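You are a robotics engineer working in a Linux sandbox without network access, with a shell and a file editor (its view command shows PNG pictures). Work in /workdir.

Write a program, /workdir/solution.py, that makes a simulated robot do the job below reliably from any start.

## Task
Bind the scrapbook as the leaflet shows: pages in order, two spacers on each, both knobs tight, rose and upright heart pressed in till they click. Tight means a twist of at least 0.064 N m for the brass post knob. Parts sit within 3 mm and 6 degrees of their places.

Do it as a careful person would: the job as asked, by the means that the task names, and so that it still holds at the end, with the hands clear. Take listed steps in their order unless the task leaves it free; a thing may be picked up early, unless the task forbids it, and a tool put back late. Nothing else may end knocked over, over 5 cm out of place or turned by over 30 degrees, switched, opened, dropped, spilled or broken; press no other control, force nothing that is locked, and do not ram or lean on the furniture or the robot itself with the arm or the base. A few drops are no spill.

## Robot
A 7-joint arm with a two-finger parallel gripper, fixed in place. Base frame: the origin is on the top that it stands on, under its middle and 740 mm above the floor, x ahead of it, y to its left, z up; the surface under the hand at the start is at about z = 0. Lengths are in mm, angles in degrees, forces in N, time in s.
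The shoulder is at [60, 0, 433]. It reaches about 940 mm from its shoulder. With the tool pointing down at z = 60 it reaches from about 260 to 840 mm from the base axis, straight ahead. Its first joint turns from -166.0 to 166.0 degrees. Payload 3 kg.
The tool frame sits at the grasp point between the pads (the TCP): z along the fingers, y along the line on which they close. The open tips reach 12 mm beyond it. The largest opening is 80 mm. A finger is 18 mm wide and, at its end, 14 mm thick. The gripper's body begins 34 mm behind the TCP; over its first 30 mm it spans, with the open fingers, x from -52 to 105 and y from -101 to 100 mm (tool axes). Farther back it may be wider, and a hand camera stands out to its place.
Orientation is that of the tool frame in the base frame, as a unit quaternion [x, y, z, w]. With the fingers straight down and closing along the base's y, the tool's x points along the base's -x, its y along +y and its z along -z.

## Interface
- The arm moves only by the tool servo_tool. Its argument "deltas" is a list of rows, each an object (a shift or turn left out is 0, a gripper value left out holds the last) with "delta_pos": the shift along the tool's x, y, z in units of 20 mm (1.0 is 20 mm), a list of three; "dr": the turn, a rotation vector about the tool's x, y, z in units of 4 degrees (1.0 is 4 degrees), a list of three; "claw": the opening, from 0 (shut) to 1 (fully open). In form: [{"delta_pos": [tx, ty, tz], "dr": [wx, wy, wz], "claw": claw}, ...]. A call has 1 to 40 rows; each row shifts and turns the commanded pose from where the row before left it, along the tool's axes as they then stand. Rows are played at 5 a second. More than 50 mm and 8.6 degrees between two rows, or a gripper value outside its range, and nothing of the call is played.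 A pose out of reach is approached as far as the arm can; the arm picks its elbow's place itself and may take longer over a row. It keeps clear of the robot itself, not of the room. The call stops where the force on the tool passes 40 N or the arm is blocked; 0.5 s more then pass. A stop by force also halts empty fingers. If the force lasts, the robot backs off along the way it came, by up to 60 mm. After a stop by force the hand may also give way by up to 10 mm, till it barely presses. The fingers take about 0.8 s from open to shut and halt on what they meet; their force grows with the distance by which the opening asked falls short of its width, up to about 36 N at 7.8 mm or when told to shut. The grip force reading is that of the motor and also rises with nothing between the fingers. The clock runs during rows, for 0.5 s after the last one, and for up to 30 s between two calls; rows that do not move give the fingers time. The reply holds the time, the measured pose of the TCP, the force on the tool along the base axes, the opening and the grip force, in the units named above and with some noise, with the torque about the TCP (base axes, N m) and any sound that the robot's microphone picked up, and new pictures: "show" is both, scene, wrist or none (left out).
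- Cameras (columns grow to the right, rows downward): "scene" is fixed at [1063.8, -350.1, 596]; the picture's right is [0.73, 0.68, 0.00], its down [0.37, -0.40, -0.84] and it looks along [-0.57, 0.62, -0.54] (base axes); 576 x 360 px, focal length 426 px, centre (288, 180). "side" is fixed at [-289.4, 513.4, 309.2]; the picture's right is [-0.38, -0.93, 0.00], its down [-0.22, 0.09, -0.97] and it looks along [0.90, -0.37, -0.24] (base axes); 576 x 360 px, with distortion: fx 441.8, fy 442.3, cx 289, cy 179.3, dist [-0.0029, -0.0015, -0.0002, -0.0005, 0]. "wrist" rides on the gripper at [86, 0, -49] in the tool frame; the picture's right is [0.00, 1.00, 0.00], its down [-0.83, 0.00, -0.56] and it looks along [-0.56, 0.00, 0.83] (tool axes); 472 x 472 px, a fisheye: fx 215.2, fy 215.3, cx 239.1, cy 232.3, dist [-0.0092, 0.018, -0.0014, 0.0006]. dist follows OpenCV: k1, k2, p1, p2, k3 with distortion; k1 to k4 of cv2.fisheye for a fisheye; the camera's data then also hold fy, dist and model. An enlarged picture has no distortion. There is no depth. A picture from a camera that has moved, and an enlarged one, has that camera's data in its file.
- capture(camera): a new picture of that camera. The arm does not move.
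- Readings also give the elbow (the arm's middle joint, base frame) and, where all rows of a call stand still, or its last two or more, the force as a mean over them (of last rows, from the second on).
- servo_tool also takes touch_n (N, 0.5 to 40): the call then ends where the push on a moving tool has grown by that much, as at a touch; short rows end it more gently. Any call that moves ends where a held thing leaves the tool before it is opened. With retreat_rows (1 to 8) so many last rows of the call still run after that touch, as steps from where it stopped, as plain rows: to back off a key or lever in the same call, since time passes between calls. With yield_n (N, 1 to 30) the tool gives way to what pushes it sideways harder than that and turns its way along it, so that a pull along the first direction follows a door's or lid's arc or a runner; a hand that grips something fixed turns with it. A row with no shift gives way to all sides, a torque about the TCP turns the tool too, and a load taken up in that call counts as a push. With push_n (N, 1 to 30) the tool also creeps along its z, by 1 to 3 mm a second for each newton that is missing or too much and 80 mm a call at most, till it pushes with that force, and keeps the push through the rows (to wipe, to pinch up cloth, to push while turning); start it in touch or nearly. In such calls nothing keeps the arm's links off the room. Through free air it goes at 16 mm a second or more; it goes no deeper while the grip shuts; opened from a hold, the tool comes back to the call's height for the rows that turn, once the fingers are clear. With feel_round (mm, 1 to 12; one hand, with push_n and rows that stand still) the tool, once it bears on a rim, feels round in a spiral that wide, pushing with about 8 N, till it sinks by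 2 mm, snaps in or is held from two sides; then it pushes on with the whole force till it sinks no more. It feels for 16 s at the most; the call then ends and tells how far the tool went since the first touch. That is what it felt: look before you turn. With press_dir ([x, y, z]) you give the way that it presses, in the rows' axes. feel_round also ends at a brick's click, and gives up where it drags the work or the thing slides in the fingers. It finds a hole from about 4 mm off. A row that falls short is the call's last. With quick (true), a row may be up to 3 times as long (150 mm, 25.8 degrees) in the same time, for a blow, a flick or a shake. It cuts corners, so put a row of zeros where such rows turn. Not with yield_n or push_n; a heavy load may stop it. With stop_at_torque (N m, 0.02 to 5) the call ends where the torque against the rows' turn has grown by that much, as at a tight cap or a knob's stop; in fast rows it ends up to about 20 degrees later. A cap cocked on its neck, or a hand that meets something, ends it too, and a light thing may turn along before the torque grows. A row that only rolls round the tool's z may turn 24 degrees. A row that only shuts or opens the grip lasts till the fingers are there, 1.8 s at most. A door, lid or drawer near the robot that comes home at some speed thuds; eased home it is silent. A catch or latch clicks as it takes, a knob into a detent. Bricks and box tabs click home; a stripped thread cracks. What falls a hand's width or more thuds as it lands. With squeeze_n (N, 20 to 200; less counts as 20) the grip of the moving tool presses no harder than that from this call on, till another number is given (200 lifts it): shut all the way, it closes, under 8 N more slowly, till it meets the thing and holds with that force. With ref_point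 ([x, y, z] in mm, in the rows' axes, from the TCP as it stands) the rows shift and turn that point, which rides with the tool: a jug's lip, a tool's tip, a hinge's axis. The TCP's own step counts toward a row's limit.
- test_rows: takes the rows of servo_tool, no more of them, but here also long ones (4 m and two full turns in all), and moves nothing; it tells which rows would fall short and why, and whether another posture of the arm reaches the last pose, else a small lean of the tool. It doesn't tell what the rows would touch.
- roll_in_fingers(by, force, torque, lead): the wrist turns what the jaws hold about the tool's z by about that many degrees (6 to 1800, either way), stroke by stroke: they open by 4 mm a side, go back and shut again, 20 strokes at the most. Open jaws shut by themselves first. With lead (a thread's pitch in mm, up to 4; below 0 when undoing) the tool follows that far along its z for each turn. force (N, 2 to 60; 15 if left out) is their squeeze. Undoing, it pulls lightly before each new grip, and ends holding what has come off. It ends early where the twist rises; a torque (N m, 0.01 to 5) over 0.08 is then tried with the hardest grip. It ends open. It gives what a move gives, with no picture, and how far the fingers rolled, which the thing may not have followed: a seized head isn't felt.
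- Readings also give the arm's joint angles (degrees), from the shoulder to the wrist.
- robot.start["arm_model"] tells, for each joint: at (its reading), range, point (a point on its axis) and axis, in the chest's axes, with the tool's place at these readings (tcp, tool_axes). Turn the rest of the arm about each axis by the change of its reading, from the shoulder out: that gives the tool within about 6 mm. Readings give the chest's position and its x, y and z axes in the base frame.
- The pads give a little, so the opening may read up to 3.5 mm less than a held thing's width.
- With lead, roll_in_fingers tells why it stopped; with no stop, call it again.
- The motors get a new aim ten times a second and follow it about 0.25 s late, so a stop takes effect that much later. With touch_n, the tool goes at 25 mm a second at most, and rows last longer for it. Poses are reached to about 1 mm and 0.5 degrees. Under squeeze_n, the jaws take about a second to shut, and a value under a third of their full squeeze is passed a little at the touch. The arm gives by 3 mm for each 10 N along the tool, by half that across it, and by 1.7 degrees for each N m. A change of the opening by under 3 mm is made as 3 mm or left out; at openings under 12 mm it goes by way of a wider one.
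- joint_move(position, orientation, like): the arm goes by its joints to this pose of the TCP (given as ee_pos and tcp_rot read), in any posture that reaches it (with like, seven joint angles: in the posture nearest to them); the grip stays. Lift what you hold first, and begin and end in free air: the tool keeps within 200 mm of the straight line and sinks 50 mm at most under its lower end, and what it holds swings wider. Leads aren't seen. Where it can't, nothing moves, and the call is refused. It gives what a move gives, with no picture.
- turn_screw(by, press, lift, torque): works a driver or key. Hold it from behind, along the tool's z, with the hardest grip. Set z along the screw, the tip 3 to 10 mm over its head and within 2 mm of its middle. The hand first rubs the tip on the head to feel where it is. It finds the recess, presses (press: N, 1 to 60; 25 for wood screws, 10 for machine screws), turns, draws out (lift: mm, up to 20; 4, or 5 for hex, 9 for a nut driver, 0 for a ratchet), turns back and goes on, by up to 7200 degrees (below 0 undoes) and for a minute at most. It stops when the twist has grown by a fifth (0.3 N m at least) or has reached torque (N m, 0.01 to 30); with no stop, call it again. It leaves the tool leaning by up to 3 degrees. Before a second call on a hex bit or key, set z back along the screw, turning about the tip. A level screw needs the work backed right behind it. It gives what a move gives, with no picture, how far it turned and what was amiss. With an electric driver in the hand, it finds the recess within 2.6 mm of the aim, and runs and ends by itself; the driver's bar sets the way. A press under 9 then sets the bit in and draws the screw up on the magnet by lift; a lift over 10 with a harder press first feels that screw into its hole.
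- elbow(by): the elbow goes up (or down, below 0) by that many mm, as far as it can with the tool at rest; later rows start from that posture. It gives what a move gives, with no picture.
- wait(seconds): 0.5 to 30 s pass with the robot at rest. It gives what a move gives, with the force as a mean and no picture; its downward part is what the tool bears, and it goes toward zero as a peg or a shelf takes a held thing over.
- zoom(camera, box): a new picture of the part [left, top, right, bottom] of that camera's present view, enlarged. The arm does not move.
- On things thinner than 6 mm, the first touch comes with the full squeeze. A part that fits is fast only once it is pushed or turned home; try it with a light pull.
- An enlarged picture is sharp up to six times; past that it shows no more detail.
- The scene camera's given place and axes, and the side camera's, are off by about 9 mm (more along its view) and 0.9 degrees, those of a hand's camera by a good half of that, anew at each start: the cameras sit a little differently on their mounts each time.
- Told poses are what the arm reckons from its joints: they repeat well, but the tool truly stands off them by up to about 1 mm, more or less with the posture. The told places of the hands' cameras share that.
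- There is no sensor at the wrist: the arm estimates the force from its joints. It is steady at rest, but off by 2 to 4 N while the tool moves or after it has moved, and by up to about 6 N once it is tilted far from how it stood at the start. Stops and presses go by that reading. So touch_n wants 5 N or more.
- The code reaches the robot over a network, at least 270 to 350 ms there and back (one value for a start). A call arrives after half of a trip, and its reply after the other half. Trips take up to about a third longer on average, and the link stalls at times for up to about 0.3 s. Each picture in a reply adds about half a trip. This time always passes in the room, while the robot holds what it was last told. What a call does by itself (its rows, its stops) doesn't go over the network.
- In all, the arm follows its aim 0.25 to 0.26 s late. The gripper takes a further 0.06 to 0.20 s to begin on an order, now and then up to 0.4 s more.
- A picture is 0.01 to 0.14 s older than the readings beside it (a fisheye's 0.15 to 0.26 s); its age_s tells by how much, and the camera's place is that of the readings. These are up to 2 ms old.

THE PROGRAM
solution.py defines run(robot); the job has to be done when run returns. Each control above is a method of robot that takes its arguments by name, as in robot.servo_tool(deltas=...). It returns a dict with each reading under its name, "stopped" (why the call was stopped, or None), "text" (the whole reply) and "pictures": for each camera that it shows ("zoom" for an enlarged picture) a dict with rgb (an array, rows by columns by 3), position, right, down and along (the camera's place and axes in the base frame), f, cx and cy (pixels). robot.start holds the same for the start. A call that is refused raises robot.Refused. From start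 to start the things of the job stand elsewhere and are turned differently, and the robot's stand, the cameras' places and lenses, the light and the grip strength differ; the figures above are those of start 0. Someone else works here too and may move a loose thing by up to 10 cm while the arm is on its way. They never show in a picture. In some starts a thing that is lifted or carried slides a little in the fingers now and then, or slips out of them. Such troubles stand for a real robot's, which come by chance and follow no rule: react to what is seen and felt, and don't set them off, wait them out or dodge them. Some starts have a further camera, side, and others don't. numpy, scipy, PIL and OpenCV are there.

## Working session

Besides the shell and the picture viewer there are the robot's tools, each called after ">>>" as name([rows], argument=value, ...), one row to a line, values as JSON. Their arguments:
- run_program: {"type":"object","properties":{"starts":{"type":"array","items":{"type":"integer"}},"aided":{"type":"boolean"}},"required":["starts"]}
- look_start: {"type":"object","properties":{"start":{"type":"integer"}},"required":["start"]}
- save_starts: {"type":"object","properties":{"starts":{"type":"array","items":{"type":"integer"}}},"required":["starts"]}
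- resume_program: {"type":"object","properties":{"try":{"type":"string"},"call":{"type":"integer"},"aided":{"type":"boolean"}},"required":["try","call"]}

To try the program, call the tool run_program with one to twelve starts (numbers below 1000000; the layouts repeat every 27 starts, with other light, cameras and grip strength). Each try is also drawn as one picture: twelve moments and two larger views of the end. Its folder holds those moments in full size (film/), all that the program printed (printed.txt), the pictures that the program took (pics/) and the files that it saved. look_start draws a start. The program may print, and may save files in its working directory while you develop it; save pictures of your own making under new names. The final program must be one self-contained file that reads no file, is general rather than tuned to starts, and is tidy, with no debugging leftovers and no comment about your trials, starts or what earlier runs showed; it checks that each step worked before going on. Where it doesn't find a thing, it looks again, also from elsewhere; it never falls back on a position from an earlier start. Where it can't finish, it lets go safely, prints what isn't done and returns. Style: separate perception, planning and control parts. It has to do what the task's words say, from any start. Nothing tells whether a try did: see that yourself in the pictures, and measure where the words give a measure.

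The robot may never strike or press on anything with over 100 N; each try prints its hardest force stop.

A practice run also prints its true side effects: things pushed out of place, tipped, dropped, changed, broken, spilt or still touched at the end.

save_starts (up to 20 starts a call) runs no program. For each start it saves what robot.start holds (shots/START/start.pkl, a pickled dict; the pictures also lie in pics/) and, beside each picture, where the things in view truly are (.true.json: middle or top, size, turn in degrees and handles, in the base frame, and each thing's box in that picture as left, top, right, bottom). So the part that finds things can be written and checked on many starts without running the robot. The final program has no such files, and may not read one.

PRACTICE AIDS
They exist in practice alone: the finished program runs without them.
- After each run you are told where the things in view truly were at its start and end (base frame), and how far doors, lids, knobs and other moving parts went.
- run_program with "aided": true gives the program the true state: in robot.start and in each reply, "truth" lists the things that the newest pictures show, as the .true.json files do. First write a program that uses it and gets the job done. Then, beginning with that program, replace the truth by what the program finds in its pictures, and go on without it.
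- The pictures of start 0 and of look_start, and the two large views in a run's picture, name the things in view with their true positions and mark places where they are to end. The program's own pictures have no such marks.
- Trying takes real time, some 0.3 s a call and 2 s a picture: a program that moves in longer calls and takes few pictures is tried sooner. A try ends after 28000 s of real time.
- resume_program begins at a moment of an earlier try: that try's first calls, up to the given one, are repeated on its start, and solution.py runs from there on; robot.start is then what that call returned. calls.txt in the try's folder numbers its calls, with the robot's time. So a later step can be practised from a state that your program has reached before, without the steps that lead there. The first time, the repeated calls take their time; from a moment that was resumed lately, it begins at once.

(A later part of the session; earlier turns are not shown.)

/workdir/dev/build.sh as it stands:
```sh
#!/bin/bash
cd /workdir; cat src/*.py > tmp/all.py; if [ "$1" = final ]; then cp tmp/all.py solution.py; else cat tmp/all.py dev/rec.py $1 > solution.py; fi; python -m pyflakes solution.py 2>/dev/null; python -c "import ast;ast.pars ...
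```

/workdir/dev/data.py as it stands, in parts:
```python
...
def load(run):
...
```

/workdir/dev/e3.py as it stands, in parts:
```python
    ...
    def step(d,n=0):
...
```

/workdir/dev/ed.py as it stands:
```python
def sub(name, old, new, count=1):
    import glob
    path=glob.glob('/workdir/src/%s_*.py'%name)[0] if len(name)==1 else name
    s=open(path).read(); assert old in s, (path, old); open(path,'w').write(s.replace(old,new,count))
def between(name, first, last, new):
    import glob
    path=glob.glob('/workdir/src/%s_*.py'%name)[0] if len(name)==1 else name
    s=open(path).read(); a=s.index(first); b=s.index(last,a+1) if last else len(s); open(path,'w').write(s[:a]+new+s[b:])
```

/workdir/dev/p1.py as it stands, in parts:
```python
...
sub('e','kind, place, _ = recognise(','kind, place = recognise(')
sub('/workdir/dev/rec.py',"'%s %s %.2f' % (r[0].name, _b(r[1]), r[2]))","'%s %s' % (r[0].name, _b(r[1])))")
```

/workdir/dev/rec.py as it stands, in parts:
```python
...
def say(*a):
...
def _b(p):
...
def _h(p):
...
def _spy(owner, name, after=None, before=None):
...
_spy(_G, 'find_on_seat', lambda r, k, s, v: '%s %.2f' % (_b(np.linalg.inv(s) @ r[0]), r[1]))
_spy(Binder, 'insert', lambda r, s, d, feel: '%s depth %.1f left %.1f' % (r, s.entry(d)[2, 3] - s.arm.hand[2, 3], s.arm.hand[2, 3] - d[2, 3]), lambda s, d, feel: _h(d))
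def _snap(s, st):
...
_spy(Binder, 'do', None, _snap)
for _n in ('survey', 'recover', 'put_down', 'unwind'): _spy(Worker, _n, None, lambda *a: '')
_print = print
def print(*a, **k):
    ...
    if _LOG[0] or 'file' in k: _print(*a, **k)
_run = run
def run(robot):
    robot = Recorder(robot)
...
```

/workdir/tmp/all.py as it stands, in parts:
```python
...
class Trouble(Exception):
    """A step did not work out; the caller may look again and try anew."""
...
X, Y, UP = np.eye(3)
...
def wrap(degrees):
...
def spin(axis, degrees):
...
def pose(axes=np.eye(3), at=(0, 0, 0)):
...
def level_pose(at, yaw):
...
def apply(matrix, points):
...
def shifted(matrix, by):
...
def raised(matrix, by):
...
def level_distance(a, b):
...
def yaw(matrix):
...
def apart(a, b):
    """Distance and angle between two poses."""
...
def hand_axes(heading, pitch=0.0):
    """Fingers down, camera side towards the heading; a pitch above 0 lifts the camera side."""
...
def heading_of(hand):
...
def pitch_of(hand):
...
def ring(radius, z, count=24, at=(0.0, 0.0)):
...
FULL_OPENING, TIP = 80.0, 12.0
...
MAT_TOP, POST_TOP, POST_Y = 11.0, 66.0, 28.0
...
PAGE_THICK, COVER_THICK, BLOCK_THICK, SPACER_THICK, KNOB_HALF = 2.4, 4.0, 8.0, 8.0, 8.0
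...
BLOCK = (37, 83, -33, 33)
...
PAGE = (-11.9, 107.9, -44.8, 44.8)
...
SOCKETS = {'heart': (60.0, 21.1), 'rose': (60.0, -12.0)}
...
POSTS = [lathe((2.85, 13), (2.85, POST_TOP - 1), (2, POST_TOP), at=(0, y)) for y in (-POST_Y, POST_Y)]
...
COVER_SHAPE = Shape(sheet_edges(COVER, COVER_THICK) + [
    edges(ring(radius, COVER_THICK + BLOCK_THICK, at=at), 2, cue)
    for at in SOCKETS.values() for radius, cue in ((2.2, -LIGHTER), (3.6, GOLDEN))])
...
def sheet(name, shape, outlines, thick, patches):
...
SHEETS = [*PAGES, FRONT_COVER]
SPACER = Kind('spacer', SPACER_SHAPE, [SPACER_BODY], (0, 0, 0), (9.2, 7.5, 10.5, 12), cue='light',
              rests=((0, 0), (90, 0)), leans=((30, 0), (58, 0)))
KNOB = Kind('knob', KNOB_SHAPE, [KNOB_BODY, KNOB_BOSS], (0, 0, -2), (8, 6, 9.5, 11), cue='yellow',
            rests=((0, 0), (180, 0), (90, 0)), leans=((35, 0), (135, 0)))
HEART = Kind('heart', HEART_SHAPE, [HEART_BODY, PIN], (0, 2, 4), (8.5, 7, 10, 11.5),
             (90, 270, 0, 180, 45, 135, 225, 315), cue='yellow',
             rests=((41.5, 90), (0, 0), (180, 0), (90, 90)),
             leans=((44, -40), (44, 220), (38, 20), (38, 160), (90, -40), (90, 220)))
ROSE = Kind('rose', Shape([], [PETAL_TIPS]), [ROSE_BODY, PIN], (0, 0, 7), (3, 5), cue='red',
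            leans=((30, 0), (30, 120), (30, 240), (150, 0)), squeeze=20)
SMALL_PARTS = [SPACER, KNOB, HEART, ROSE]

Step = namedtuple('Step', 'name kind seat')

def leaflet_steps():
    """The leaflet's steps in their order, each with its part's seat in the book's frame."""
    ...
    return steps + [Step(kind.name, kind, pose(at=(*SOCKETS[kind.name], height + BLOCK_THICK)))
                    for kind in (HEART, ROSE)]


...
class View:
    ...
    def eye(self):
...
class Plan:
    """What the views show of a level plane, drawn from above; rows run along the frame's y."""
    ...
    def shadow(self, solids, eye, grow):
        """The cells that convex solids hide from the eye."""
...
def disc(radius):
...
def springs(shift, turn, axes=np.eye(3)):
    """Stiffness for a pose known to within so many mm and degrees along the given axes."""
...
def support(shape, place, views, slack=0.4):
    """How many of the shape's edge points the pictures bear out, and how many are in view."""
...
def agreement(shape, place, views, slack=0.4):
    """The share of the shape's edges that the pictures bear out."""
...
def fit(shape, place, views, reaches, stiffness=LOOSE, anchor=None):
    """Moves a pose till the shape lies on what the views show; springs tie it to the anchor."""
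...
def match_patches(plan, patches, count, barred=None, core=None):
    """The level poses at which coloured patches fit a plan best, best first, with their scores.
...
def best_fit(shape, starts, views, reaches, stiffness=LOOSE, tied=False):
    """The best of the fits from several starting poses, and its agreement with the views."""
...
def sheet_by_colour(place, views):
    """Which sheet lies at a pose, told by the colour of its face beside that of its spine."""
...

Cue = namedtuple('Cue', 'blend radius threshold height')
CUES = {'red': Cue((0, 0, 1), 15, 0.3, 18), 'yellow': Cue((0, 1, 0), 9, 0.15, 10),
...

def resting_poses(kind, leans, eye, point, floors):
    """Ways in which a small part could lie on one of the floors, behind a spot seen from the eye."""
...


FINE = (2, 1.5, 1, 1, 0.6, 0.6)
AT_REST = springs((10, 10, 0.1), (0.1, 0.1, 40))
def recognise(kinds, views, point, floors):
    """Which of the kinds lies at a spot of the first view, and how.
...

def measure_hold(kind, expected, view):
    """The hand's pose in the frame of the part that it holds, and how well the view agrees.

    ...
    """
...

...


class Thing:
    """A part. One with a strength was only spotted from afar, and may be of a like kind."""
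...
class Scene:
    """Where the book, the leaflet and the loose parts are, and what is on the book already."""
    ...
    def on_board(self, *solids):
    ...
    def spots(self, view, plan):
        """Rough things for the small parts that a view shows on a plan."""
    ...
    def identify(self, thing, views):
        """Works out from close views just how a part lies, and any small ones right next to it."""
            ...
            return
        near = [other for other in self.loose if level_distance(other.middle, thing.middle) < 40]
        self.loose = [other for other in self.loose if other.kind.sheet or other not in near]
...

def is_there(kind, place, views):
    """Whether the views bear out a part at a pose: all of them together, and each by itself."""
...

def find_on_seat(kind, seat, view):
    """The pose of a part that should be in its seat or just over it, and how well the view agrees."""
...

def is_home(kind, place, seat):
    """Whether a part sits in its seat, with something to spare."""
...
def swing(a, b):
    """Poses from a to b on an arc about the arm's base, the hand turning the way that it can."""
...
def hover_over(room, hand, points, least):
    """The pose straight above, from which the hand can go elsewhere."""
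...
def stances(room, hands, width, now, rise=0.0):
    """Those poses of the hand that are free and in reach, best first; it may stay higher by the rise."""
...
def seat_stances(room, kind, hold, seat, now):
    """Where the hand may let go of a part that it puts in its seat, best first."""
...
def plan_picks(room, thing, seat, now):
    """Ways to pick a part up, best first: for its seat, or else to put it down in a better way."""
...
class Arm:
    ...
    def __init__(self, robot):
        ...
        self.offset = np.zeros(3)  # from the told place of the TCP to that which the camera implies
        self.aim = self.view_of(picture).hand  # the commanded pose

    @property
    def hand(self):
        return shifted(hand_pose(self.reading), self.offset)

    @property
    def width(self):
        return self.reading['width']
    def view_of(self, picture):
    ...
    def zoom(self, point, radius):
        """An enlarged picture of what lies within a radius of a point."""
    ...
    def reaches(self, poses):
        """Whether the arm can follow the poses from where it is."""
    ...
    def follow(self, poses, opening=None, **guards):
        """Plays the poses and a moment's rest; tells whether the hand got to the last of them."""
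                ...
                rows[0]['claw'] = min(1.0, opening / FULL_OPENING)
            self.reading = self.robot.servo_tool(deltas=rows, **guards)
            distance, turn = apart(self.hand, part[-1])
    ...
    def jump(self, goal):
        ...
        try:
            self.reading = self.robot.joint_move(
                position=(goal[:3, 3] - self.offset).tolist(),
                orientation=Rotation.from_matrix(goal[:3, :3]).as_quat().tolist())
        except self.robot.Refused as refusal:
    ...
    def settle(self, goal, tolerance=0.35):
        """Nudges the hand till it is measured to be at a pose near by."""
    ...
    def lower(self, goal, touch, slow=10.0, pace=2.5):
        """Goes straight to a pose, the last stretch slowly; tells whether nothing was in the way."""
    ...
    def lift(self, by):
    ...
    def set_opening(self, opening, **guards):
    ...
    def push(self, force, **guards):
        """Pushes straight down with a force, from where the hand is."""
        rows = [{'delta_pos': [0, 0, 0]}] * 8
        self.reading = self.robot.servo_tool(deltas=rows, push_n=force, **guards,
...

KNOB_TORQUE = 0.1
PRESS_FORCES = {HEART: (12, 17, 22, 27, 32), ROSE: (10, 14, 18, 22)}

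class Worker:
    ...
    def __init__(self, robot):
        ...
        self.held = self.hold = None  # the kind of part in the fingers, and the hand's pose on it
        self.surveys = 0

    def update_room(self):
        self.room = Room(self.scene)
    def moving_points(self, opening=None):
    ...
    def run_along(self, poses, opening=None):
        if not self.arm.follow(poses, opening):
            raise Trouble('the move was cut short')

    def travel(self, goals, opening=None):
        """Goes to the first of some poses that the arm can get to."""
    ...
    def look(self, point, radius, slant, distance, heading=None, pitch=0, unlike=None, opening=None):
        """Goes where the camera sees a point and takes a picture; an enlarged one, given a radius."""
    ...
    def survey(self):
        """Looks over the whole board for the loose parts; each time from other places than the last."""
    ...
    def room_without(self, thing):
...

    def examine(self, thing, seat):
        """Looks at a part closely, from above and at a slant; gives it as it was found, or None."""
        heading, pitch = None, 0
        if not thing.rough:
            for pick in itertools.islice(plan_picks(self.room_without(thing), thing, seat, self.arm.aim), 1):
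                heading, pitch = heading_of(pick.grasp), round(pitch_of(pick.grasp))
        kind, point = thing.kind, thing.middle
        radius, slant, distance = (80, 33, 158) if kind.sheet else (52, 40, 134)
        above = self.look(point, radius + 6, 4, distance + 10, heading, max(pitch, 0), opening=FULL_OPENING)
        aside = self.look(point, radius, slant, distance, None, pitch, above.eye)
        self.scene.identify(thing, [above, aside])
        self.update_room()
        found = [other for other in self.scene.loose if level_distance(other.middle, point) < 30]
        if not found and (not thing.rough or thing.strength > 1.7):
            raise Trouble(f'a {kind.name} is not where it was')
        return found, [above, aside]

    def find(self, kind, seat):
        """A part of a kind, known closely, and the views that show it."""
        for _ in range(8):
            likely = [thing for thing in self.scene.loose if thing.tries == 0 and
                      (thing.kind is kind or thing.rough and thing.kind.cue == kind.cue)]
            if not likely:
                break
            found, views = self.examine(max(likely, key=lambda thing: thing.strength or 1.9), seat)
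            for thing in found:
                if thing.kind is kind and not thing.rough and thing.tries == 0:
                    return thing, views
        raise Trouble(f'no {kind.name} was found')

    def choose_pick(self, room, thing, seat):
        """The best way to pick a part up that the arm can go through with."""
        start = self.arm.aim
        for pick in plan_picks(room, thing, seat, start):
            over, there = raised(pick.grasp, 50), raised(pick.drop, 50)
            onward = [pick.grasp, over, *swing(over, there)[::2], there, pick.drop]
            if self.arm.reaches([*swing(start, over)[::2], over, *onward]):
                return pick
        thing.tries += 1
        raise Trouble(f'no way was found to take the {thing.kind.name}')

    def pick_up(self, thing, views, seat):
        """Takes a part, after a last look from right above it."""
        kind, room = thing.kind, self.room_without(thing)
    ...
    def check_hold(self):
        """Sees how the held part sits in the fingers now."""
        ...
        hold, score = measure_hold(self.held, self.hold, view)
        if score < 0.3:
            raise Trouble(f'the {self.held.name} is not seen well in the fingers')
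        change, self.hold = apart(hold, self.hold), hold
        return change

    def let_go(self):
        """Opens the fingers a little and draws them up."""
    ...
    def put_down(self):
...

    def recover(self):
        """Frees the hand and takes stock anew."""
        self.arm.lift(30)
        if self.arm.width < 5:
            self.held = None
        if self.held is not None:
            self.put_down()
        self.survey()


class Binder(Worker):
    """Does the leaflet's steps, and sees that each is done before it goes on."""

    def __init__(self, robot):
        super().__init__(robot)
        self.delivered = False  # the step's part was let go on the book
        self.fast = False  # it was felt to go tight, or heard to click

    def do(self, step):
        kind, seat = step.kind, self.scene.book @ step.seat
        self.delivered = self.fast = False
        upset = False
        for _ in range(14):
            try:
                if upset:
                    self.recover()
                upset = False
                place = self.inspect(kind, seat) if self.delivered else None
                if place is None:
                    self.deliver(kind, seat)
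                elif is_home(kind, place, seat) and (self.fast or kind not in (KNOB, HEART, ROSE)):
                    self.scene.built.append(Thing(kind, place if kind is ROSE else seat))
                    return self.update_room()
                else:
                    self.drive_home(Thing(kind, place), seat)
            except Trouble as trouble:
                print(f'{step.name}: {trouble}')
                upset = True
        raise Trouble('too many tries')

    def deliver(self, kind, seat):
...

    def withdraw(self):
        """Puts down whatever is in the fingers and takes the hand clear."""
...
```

```bash
cd /workdir; cat > dev/p6.py <<'E'
from ed import *
# ---------- kit
sub('b',"SMALL_PARTS = [SPACER, KNOB, HEART, ROSE]\n","SMALL_PARTS = [SPACER, KNOB, HEART, ROSE]\nCHARMS = [HEART, ROSE]\n")
sub('b',"for kind in (HEART, ROSE)]","for kind in CHARMS]")
# ---------- perception
sub('e','''Cue = namedtuple(''','''def find_fallen_sheet(kind, book, views):
    """The pose of a sheet that lies on the book or leans on it, or None."""
    about, starts = pose(at=kind.middle), []
    tips = [np.eye(3)] + [spin(axis, lean) for lean in (16, 32) for axis in ring(1, 0, 6)]
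    for height in (20, 38, 56, 74):
        plan = Plan(views[:1], raised(book, height), (-130, 230), (-150, 150), 3)
        starts += [start @ about @ pose(tip) @ np.linalg.inv(about)
                   for _, start in match_patches(plan, kind.patches, 2) for tip in tips]
    places = [fit(kind.shape, start, views, (12, 10, 8, 6, 4, 3, 2), springs(10, 10)) for start in starts]
    places = [place for place in places if sheet_by_colour(place, views) is kind]
    places.sort(key=lambda place: -support(kind.shape, place, views, 1.0)[0])
    if places:
        place, _ = best_fit(kind.shape, places[:4], views, (3, *FINE))
        return place if is_there(kind, place, views) else None


Cue = namedtuple(''')
sub('e','''def resting_poses(''','''def spot_by_parallax(views, frame, outline, solids):
    """Places on a printed, level face where two views differ, so that something stands up from it."""
    x0, x1, y0, y1 = outline
    plans = [Plan([view], frame, (x0 + 1, x1 - 1), (y0 + 1, y1 - 1), 0.7) for view in views]
    free = np.float32(np.all([plan.seen & ~plan.shadow(solids, view.eye, 2)
                              for plan, view in zip(plans, views)], axis=0))[..., None]
    change = (plans[0].tones - plans[1].tones) * free
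    sheen = cv2.GaussianBlur(change, (0, 0), 12) / (cv2.GaussianBlur(free, (0, 0), 12)[..., None] + 1e-6)
    change = cv2.morphologyEx(np.linalg.norm((change - sheen) * free, axis=2), cv2.MORPH_OPEN, disc(1))
    strength = cv2.GaussianBlur(np.minimum(change, 0.4), (0, 0), 7)
    peaks = np.argwhere((strength > 0.045) & (strength == cv2.dilate(strength, disc(12))))
    peaks = sorted(peaks, key=lambda peak: -strength[tuple(peak)])
    return [plans[0].point(column, row) for row, column in peaks[:4]]


def resting_poses(''')
sub('e','''def measure_hold(''','''def recognise_near(kinds, views, point, floors, thorough):
    """The part that lies at a spot, or None; a thorough search also starts beside the spot."""
    for start in [point, *(point + ring(5, 0, 5) if thorough else ())]:
        kind, place = recognise(kinds, views, start, floors)
        if is_there(kind, place, views):
            return Thing(kind, place)
    return None


def measure_hold(''')
between('e','''        near = [other for other in self.loose if level''','def is_there','''        if not thing.rough:
            place = fit(thing.kind.shape, thing.place, views, FINE, AT_REST)
            if agreement(thing.kind.shape, place, views) > 0.58:
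                thing.place = place
                return
        near = [other for other in self.loose if level_distance(other.middle, thing.middle) < 40]
        self.loose = [other for other in self.loose if other.kind.sheet or other not in near]
        plan = Plan(views[:1], pose(at=thing.middle), (-70, 70), (-70, 70), 1)
        for spot in sorted(self.spots(views[0], plan), key=lambda one: -one.strength):
            off = level_distance(spot.middle, thing.middle)
            if off < 46 and self.is_new(spot):
                kinds = [kind for kind in SMALL_PARTS if kind.cue == spot.kind.cue]
                found = recognise_near(kinds, views, spot.middle, self.floors(spot.middle, 10), off < 15)
                spot.tries = int(off < 15) + thing.tries
                if found is None and spot.strength > 1.3 or found is not None and self.is_new(found):
                    self.loose.append(found or spot)

    def is_new(self, thing):
        return all(np.linalg.norm(thing.middle - other.middle) > 10
                   for other in self.loose + self.built if not other.kind.sheet)

    def search_sheet(self, base, kind, views):
        """Adds to the loose parts those of a kind that lie on a sheet."""
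        block = base.kind.solids[0]
        faces = ((PAGE, block[:, 2].min()), (BLOCK, block[:, 2].max()))
        standing = self.on_board(*POSTS) + [solid for thing in self.built if not thing.kind.sheet
                                            for solid in thing.solids if solid[0, 2] > base.place[2, 3]]
        for outline, height in faces:
            solids = standing + [apply(base.place, block)] * (outline is PAGE)
            for point in spot_by_parallax(views, base.place @ pose(at=height * UP), outline, solids):
                x, y, _ = apply(np.linalg.inv(base.place), point)
                floors = [apply(base.place, (x, y, level))[2] for _, level in faces]
                found = recognise_near([kind], views, point + 4 * UP, floors, True)
                self.loose += [found] if found is not None and self.is_new(found) else []

    @property
    def top_sheet(self):
        return [thing for thing in self.built if thing.kind.sheet][-1]

    def seat(self, step):
        """Where a step's part belongs; the sockets are wherever the cover has come to lie."""
        if step.kind in CHARMS:
            return self.top_sheet.place @ pose(at=(*SOCKETS[step.name], COVER_THICK + BLOCK_THICK))
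        return self.book @ step.seat

    def sight_cover(self, views, play):
        """Measures how the cover lies on the posts, given about how far it may be off."""
        cover = self.top_sheet
        stiffness = springs((play, play, 0.3), (0.2, 0.2, play))
        place = fit(COVER_SHAPE, cover.place, views, (2.5, *FINE), stiffness, cover.place)
        if agreement(COVER_SHAPE, place, views) > 0.45:
            cover.place = level_pose(place[:3, 3], yaw(place))


''')
between('e','def find_on_seat','def is_home','''def find_on_seat(kind, seat, views):
    """The pose of a part that should be in its seat or just over it, and how well the views agree."""
    rises = {KNOB: (0, 3, 6), HEART: (0, 2), ROSE: (0, 2)}.get(kind, (0,))
    turns = {HEART: range(-24, 25, 12), ROSE: range(0, 360, 15)}.get(kind, (0,))
    starts = [seat @ level_pose((0, 0, rise), turn) for rise in rises for turn in turns]
    stiffness = springs(2, 3) if kind.sheet else springs((0.3, 0.3, 3), (2, 2, 10))
    return best_fit(kind.shape, starts, views, (3, *FINE), stiffness, tied=True)


''')
# ---------- control
sub('g',"        self.aim = self.view_of(picture).hand  # the commanded pose\n","""        self.aim = self.view_of(picture).hand  # the commanded pose
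        self.clicked = False

    def note(self, reply):
        self.reading = reply
        self.clicked |= any(line.startswith('heard') and ('snap' in line or 'click' in line)
                            for line in reply['text'].splitlines())
""")
sub('g',"self.reading = self.robot.servo_tool(deltas=rows, **guards)","self.note(self.robot.servo_tool(deltas=rows, **guards))")
sub('g','''            self.reading = self.robot.joint_move(
                position=(goal[:3, 3] - self.offset).tolist(),
                orientation=Rotation.from_matrix(goal[:3, :3]).as_quat().tolist())''','''            self.note(self.robot.joint_move(
                position=(goal[:3, 3] - self.offset).tolist(),
                orientation=Rotation.from_matrix(goal[:3, :3]).as_quat().tolist()))''')
between('g','''        rows = [{'delta_pos': [0, 0, 0]}] * 8''',None,'''        self.note(self.robot.servo_tool(deltas=[{'delta_pos': [0, 0, 0]}] * 8, push_n=force,
                                        press_dir=(-self.aim[2, :3]).tolist(), **guards))
        self.aim = self.hand

    def roll(self, by, torque):
        """Screws what is between the fingers on or off; tells whether the twist rose to the torque."""
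        self.note(self.robot.roll_in_fingers(by=by, force=15, torque=torque, lead=float(np.sign(by))))
        self.aim = self.hand
        return 'rose to the torque' in (self.reading['stopped'] or '')
''')
# ---------- job
sub('h',"        self.surveys = 0\n","        self.surveys = 0\n        self.adrift = None  # the kind of a part that may have come to lie on the book or on a sheet\n")
sub('h',"raise Trouble('the move was cut short')","raise Trouble(self.arm.reading['stopped'] or 'a move fell short')")
between('h','    def examine(','    def choose_pick','''    def look_twice(self, point, large, heading=None, pitch=0):
        """Close views of a small or a large thing, one from above and one at a slant."""
        radius, slant, distance = (80, 33, 158) if large else (52, 40, 134)
        above = self.look(point, radius + 6, 4, distance + 10, heading, max(pitch, 0), opening=FULL_OPENING)
        return [above, self.look(point, radius, slant, distance, None, pitch, above.eye)]

    def examine(self, thing, seat):
        """Looks at a part closely; gives the parts that are really there, and the views."""
        kind, point = thing.kind, thing.middle
        heading, pitch = heading_of(self.arm.aim) + 40 * (self.surveys % 3 - 1), 0
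        if not thing.rough:
            for pick in itertools.islice(plan_picks(self.room_without(thing), thing, seat, self.arm.aim), 1):
                heading, pitch = heading_of(pick.grasp), round(pitch_of(pick.grasp))
        views = self.look_twice(point, kind.sheet, heading, pitch)
        self.scene.identify(thing, views)
        self.update_room()
        found = [other for other in self.scene.loose if level_distance(other.middle, point) < 30]
        if not found and (not thing.rough or thing.strength > 1.7):
            raise Trouble(f'a {kind.name} is not where it was')
        return sorted(found, key=lambda other: level_distance(other.middle, point)), views

    def find(self, kind, seat):
        """A part of a kind, known closely, and the views that show it; one on top of others first."""
        def urgency(thing):
            return thing.middle[2] > MAT_TOP + 5.5 and not thing.rough, thing.strength or 1.9

        for _ in range(8):
            likely = [thing for thing in self.scene.loose if thing.tries == 0 and
                      (thing.kind is kind or thing.rough and thing.kind.cue == kind.cue)]
            if not likely:
                break
            found, views = self.examine(max(likely, key=urgency), seat)
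            for thing in found:
                if thing.kind is kind and not thing.rough and thing.tries == 0:
                    return thing, views
        raise Trouble(f'no {kind.name} was found')

    def search_piles(self, kind):
        """Looks for a part that may have fallen on the book, or on a sheet that is still loose."""
        scene = self.scene
        if not kind.sheet:
            for base in [scene.top_sheet] + [thing for thing in scene.loose if thing.kind.sheet]:
                views = self.look_twice(apply(base.place, (48, 0, 4)), True)
                if base in scene.loose:
                    base.place = fit(base.kind.shape, base.place, views, (6, 4, 3, *FINE))
                scene.search_sheet(base, kind, views)
        elif all(thing.kind is not kind for thing in scene.loose):
            point = apply(scene.book, (48, 0, 40))
            above = self.look(point, 170, 6, 240, opening=FULL_OPENING)
            views = [above, self.look(point, 170, 35, 230, unlike=above.eye)]
            place = find_fallen_sheet(kind, scene.book, views)
            scene.loose += [] if place is None else [Thing(kind, place)]
        self.update_room()

''')
sub('h','''        change, self.hold = apart(hold, self.hold), hold
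        return change
''','''        change, self.hold = apart(hold, self.hold), hold
        return change
''')
sub('h',"        if score < 0.3:\n","        if score < 0.45:\n")
between('h','    def recover(','    def withdraw','''    def recover(self):
        """Frees the hand and takes stock anew."""
        self.arm.lift(30)
        if self.held is not None and self.arm.width < 5:
            self.adrift, self.held = self.held, None
        if self.held is not None:
            self.put_down()
        self.survey()
        if self.adrift is not None:
            self.search_piles(self.adrift)


class Binder(Worker):
    """Does the leaflet's steps, and sees that each is done before it goes on."""

    def __init__(self, robot):
        super().__init__(robot)
        self.step = None
        self.delivered = False  # the step's part was let go on its post or in its socket
        self.fast = False  # it was felt to go tight, or heard to click

    @property
    def seat(self):
        return self.scene.seat(self.step)

    def do(self, step):
        self.step, self.adrift, self.delivered, self.fast = step, None, False, False
        upset = False
        for _ in range(MOST_TRIES):
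            try:
                if upset:
                    self.recover()
                if self.advance(self.delivered or upset and self.adrift is not None):
                    return
                upset = False
            except Trouble as trouble:
                print(f'{step.name}: {trouble}')
                upset = True
        raise Trouble('too many tries')

    def advance(self, may_be_there):
        """Does what the step needs next; tells whether the step was seen to be done."""
        kind = self.step.kind
        place = self.inspect() if may_be_there else None
        if place is None and self.delivered:
            self.delivered = False
            raise Trouble(f'the {kind.name} is not seen in its place')
        if place is None:
            self.deliver()
        elif is_home(kind, place, self.seat) and (self.fast or kind.sheet or kind is SPACER):
            self.scene.built.append(Thing(kind, place if kind is ROSE else self.seat))
            self.update_room()
            return True
        else:
            self.drive_home(Thing(kind, place))
        return False

    def deliver(self):
        """Fetches a part and puts it on the book, or else puts it down to take it in a better way."""
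        kind = self.step.kind
        if kind in CHARMS and not self.delivered:
            self.scene.sight_cover(self.look_twice(self.scene.top_sheet.middle, True), 1.5)
        self.pick_up(*self.find(kind, self.seat), self.seat)
        self.delivered = self.fast = self.arm.clicked = False
        for attempt in range(4):
            drop = self.hover_over_seat()
            if drop is None:
                break
            if self.insert(drop, attempt):
                self.delivered, self.adrift, self.fast = True, kind, kind in CHARMS and self.arm.clicked
                return self.tighten() if kind is KNOB else self.let_go()
            self.arm.lift(self.entry(drop)[2, 3] + 8 - self.arm.aim[2, 3])
        self.put_down()

    def entry(self, drop):
        """The hand's pose at which the held part is about to meet its post or socket."""
        seated = drop @ np.linalg.inv(self.hold)
        mouth = self.seat[2, 3] if self.held in CHARMS else self.scene.book[2, 3] + POST_TOP
        return raised(drop, mouth - apply(seated, self.held.points)[:, 2].min())

    def hover_over_seat(self):
        """Brings the held part over its seat; gives the pose to lower it to, or None if there is none."""
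        looked = False
        for _ in range(4):
            for _, drop in seat_stances(self.room, self.held, self.hold, self.seat, self.arm.aim)[:6]:
                hover = hover_over(self.room, self.entry(drop), self.moving_points(), 8)
                if self.arm.reaches([*swing(self.arm.aim, hover), drop]):
                    break
            else:
                return None
            if looked and np.less(apart(hover, self.arm.aim), (12, 12)).all():
                return drop
            self.travel([hover])
            if self.held in CHARMS:
                self.scene.sight_cover([self.arm.zoom(self.scene.top_sheet.middle, 70)], 0.4)
            self.check_hold()
            looked = True
        return None

    def insert(self, drop, attempt):
        """Lowers the held part on to its post, or its pin into the socket; tells whether it went in.

        Rings and knobs are felt on to their posts. Other parts would swing in the fingers, so
        later attempts aim a little long or short, where the camera is least sure.
        """
        kind, sturdy = self.held, self.held in (SPACER, KNOB)
        if not sturdy:
            drop = shifted(drop, (0, 0, 1, -1)[attempt] * spin(UP, heading_of(drop))[:, 0])
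        entry = self.entry(drop)
        self.arm.lower(raised(entry, 3), 8, slow=0)
        self.arm.settle(raised(entry, 3))
        if sturdy:
            enough = 6.0 if kind is SPACER else 0.6
            self.arm.lower(drop, 6, slow=60, pace=2.5 if kind is SPACER else 1.5)
            if attempt > 0 and entry[2, 3] - self.arm.hand[2, 3] < enough:
                self.arm.push(8, feel_round=3)
                self.arm.lower(raised(self.arm.aim, drop[2, 3] - self.arm.aim[2, 3]), 6, slow=60)
            return entry[2, 3] - self.arm.hand[2, 3] > enough
        depth = 8.0 if kind.sheet else min(5.0, entry[2, 3] - drop[2, 3])
        self.arm.lower(raised(entry, -depth), 8 if kind.sheet else 5, slow=12, pace=depth / 4)
        shift, swing_angle = self.check_hold()
        if swing_angle > (2 if kind.sheet else 5) or shift > 2.5:
            return False
        if entry[2, 3] - self.arm.hand[2, 3] < max(2.4, depth - 2):
            return False
        if kind.sheet:
            self.arm.lower(raised(drop, -0.5), 10, slow=5, pace=2)
        return not kind.sheet or self.arm.hand[2, 3] < drop[2, 3] + 2.5

    def tighten(self):
        """Screws the knob between the fingers down till it is tight."""
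        self.held = None
        self.fast = any(self.arm.roll(1800, KNOB_TORQUE) for _ in range(5))
        self.arm.lift(25)

    def inspect(self):
        """Looks for the step's part at its seat; gives its pose there, or None."""
        kind, middle = self.step.kind, apply(self.seat, self.step.kind.middle)
        if kind in CHARMS:
            views = self.look_twice(middle, False)
            place, _ = find_on_seat(kind, self.seat, views)
            return place if is_there(kind, place, views) else None
        radius, distance = (80, 150) if kind.sheet else (kind.radius + 16, 128)
        for turn, pitch in ((0, round(pitch_of(self.arm.aim))), (70, 0), (-140, 15)):
            view = self.look(middle, radius, 38, distance, heading_of(self.arm.aim) + turn, pitch)
            place, score = find_on_seat(kind, self.seat, [view])
            if score > 0.45:
                return place
        return None

    def drive_home(self, thing):
        """Sees to a part that is on its post or in its socket, but not yet as it should be."""
        kind, askew = thing.kind, wrap(yaw(self.seat) - yaw(thing.place))
        self.delivered = True
        if kind is KNOB:
            self.straddle(thing, 6)
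            if self.fast:  # it went tight before it was down, so it starts afresh
                self.arm.roll(-900, 3 * KNOB_TORQUE)
            self.tighten()
        elif kind is HEART and abs(askew) > 3:
            self.straddle(thing, 10)
            self.arm.set_opening(0, squeeze_n=kind.squeeze)
            about = pose(at=thing.place[:3, 3])
            straight = about @ pose(spin(UP, askew)) @ np.linalg.inv(about) @ self.arm.aim
            self.arm.follow(line(self.arm.aim, straight, 5, 2))
            self.arm.settle(straight)
            self.let_go()
        elif kind in CHARMS:
            self.press(thing)
        else:
            self.scene.loose.append(thing)
            self.update_room()
            self.delivered = False

    def straddle(self, thing, depth):
        """Brings the open fingers straight down on both sides of a part on the book."""
        turns = range(0, 360, 15) if thing.kind.round else thing.kind.headings[:2]
        middle = thing.middle if thing.kind is HEART else thing.place[:3, 3]
        hands = [pose(hand_axes(yaw(thing.place) + turn), middle + depth * UP) for turn in turns]
        self.travel((raised(hand, 30) for _, hand in stances(self.room, hands, 25, self.arm.aim)), 34)
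        goal = raised(self.arm.aim, -30)
        self.arm.lower(goal, 8, slow=16)
        self.arm.settle(goal)

    def press(self, thing):
        """Presses the heart or the rose into its socket with the shut fingers, till it clicks."""
        top = apply(thing.place, (0, 0, thing.kind.points[:, 2].max()))
        hands = [pose(hand_axes(yaw(self.seat) + turn), top + TIP * UP) for turn in range(0, 360, 15)]
        self.travel((raised(hand, 25) for _, hand in stances(self.room, hands, 0, self.arm.aim)), 0)
        self.arm.lower(raised(self.arm.aim, -32), 5, slow=12, pace=1.2)
        for force in PRESS_FORCES[thing.kind]:
            if not self.arm.clicked:
                self.arm.push(force)
        self.fast = self.arm.clicked
        self.arm.lift(25)

''')
sub('h',"KNOB_TORQUE = 0.1\n","MOST_TRIES = 16\nKNOB_TORQUE = 0.1\n")
# ---------- dev
r='/workdir/dev/rec.py'
sub(r,"lambda r, s, d, feel: '%s depth","lambda r, s, d, a: '%s depth")
sub(r,"lambda s, d, feel: _h(d))","lambda s, d, a: _h(d))\n_spy(Scene, 'sight_cover', lambda r, s, v, p: '%s %.2f' % (_b(np.linalg.inv(s.book) @ s.top_sheet.place), agreement(COVER_SHAPE, s.top_sheet.place, v)))\n_spy(_G, 'spot_by_parallax', lambda r, *a: np.round(r).tolist())\n_spy(_G, 'find_fallen_sheet', lambda r, *a: _b(r))")
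sub(r,"for _n in ('survey',","for _n in ('press', 'straddle'): _spy(Binder, _n, None, lambda *a: '')\nfor _n in ('survey',")
sub(r,"_run = run\n","""def resumed(robot, path):
    d = _pickle.load(open(path, 'rb')); K = {k.name: k for k in SHEETS + SMALL_PARTS}
    start = dict(robot.start); start['pictures'] = {'wrist': d['lens']}; robot.start = start
    w = Binder(robot); w.arm.aim, w.arm.offset, w.arm.mount.error, w.surveys = d['aim'], d['offset'], d['error'], d['surveys']
    w.scene = S = Scene(d['book']); S.leaflet = d['leaflet']
    for name in ('loose', 'built'):
        for k, p, s, t in d[name]:
            getattr(S, name).append(Thing(K[k], p, s)); getattr(S, name)[-1].tries = t
    w.update_room(); steps = leaflet_steps()
    return w, steps[[s.name for s in steps].index(d['step']):]
_run = run
""")
E
python dev/p6.py
cat > dev/x3.py <<'E'
def _run(robot):
    w,steps=resumed(robot,'/workdir/runs/014_start0/state_648.pkl')
    w.survey()
    for st in steps: w.do(st)
    # how tight is a knob, and when does it strip?
    w.straddle(w.scene.built[-3],6)
    for tq in (0.1,0.15,0.2,0.3,0.45):
        w.arm.roll(200,tq); say('TQ',tq,w.arm.reading['text'].replace('\n',' ; ')[-330:])
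    w.withdraw()
E
dev/build.sh dev/x3.py; sed -n 646,649p runs/014_start0/calls.txt; grep "#648 " runs/014_start0/log.txt | cut -c1-80; grep "#64[5-7] " runs/014_start0/log.txt | cut -c1-100
```

```text
2035 solution.py
646 1229.3 s test_rows
647 1230.8 s servo_tool
648 1231.2 s zoom
649 1232.5 s test_rows
  #648 w2125 zoom box=[182, 202, 280, 300] 4.56 times; it has an f, cx and cy of
  #645 w2122 go deltas=4 t1228.8 ; [421.5, 166.5, 108.8] ; F[-1.2, -0.2, -1.9] ; w33.2 ; q[18.2, 23.
  #646 w2123 test_rows deltas=2 every row is in reach
  #647 w2124 go deltas=3 t1230.8 ; [424.8, 173.0, 126.4] ; F[-0.6, -0.4, -2.8] ; mean force: [-0.74,
```

```bash
cd /workdir && ls && wc -l src/*.py && cat dev/x3.py && tail -5 runs/014_start0/calls.txt && sed -n 640,652p runs/014_start0/calls.txt
```

```text
dev
pics
runs
shots
solution.py
src
start0
tmp
  156 src/a_head.py
  245 src/b_kit.py
  153 src/c_view.py
  139 src/d_fit.py
  394 src/e_find.py
  259 src/f_plan.py
  125 src/g_arm.py
  469 src/h_job.py
 1940 total
def _run(robot):
    w,steps=resumed(robot,'/workdir/runs/014_start0/state_648.pkl')
    w.survey()
    for st in steps: w.do(st)
    # how tight is a knob, and when does it strip?
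    w.straddle(w.scene.built[-3],6)
    for tq in (0.1,0.15,0.2,0.3,0.45):
        w.arm.roll(200,tq); say('TQ',tq,w.arm.reading['text'].replace('\n',' ; ')[-330:])
    w.withdraw()
923 1655.6 s test_rows
924 1658.3 s servo_tool
925 1658.7 s capture
926 1664.7 s servo_tool
927 1666.3 s servo_tool
640 1069.2 s servo_tool
641 1071.5 s servo_tool
642 1133.6 s roll_in_fingers
643 1193.6 s roll_in_fingers
644 1227.1 s roll_in_fingers
645 1228.8 s servo_tool
646 1229.3 s test_rows
647 1230.8 s servo_tool
648 1231.2 s zoom
649 1232.5 s test_rows
650 1235.9 s servo_tool
651 1236.3 s zoom
652 1236.9 s test_rows
```

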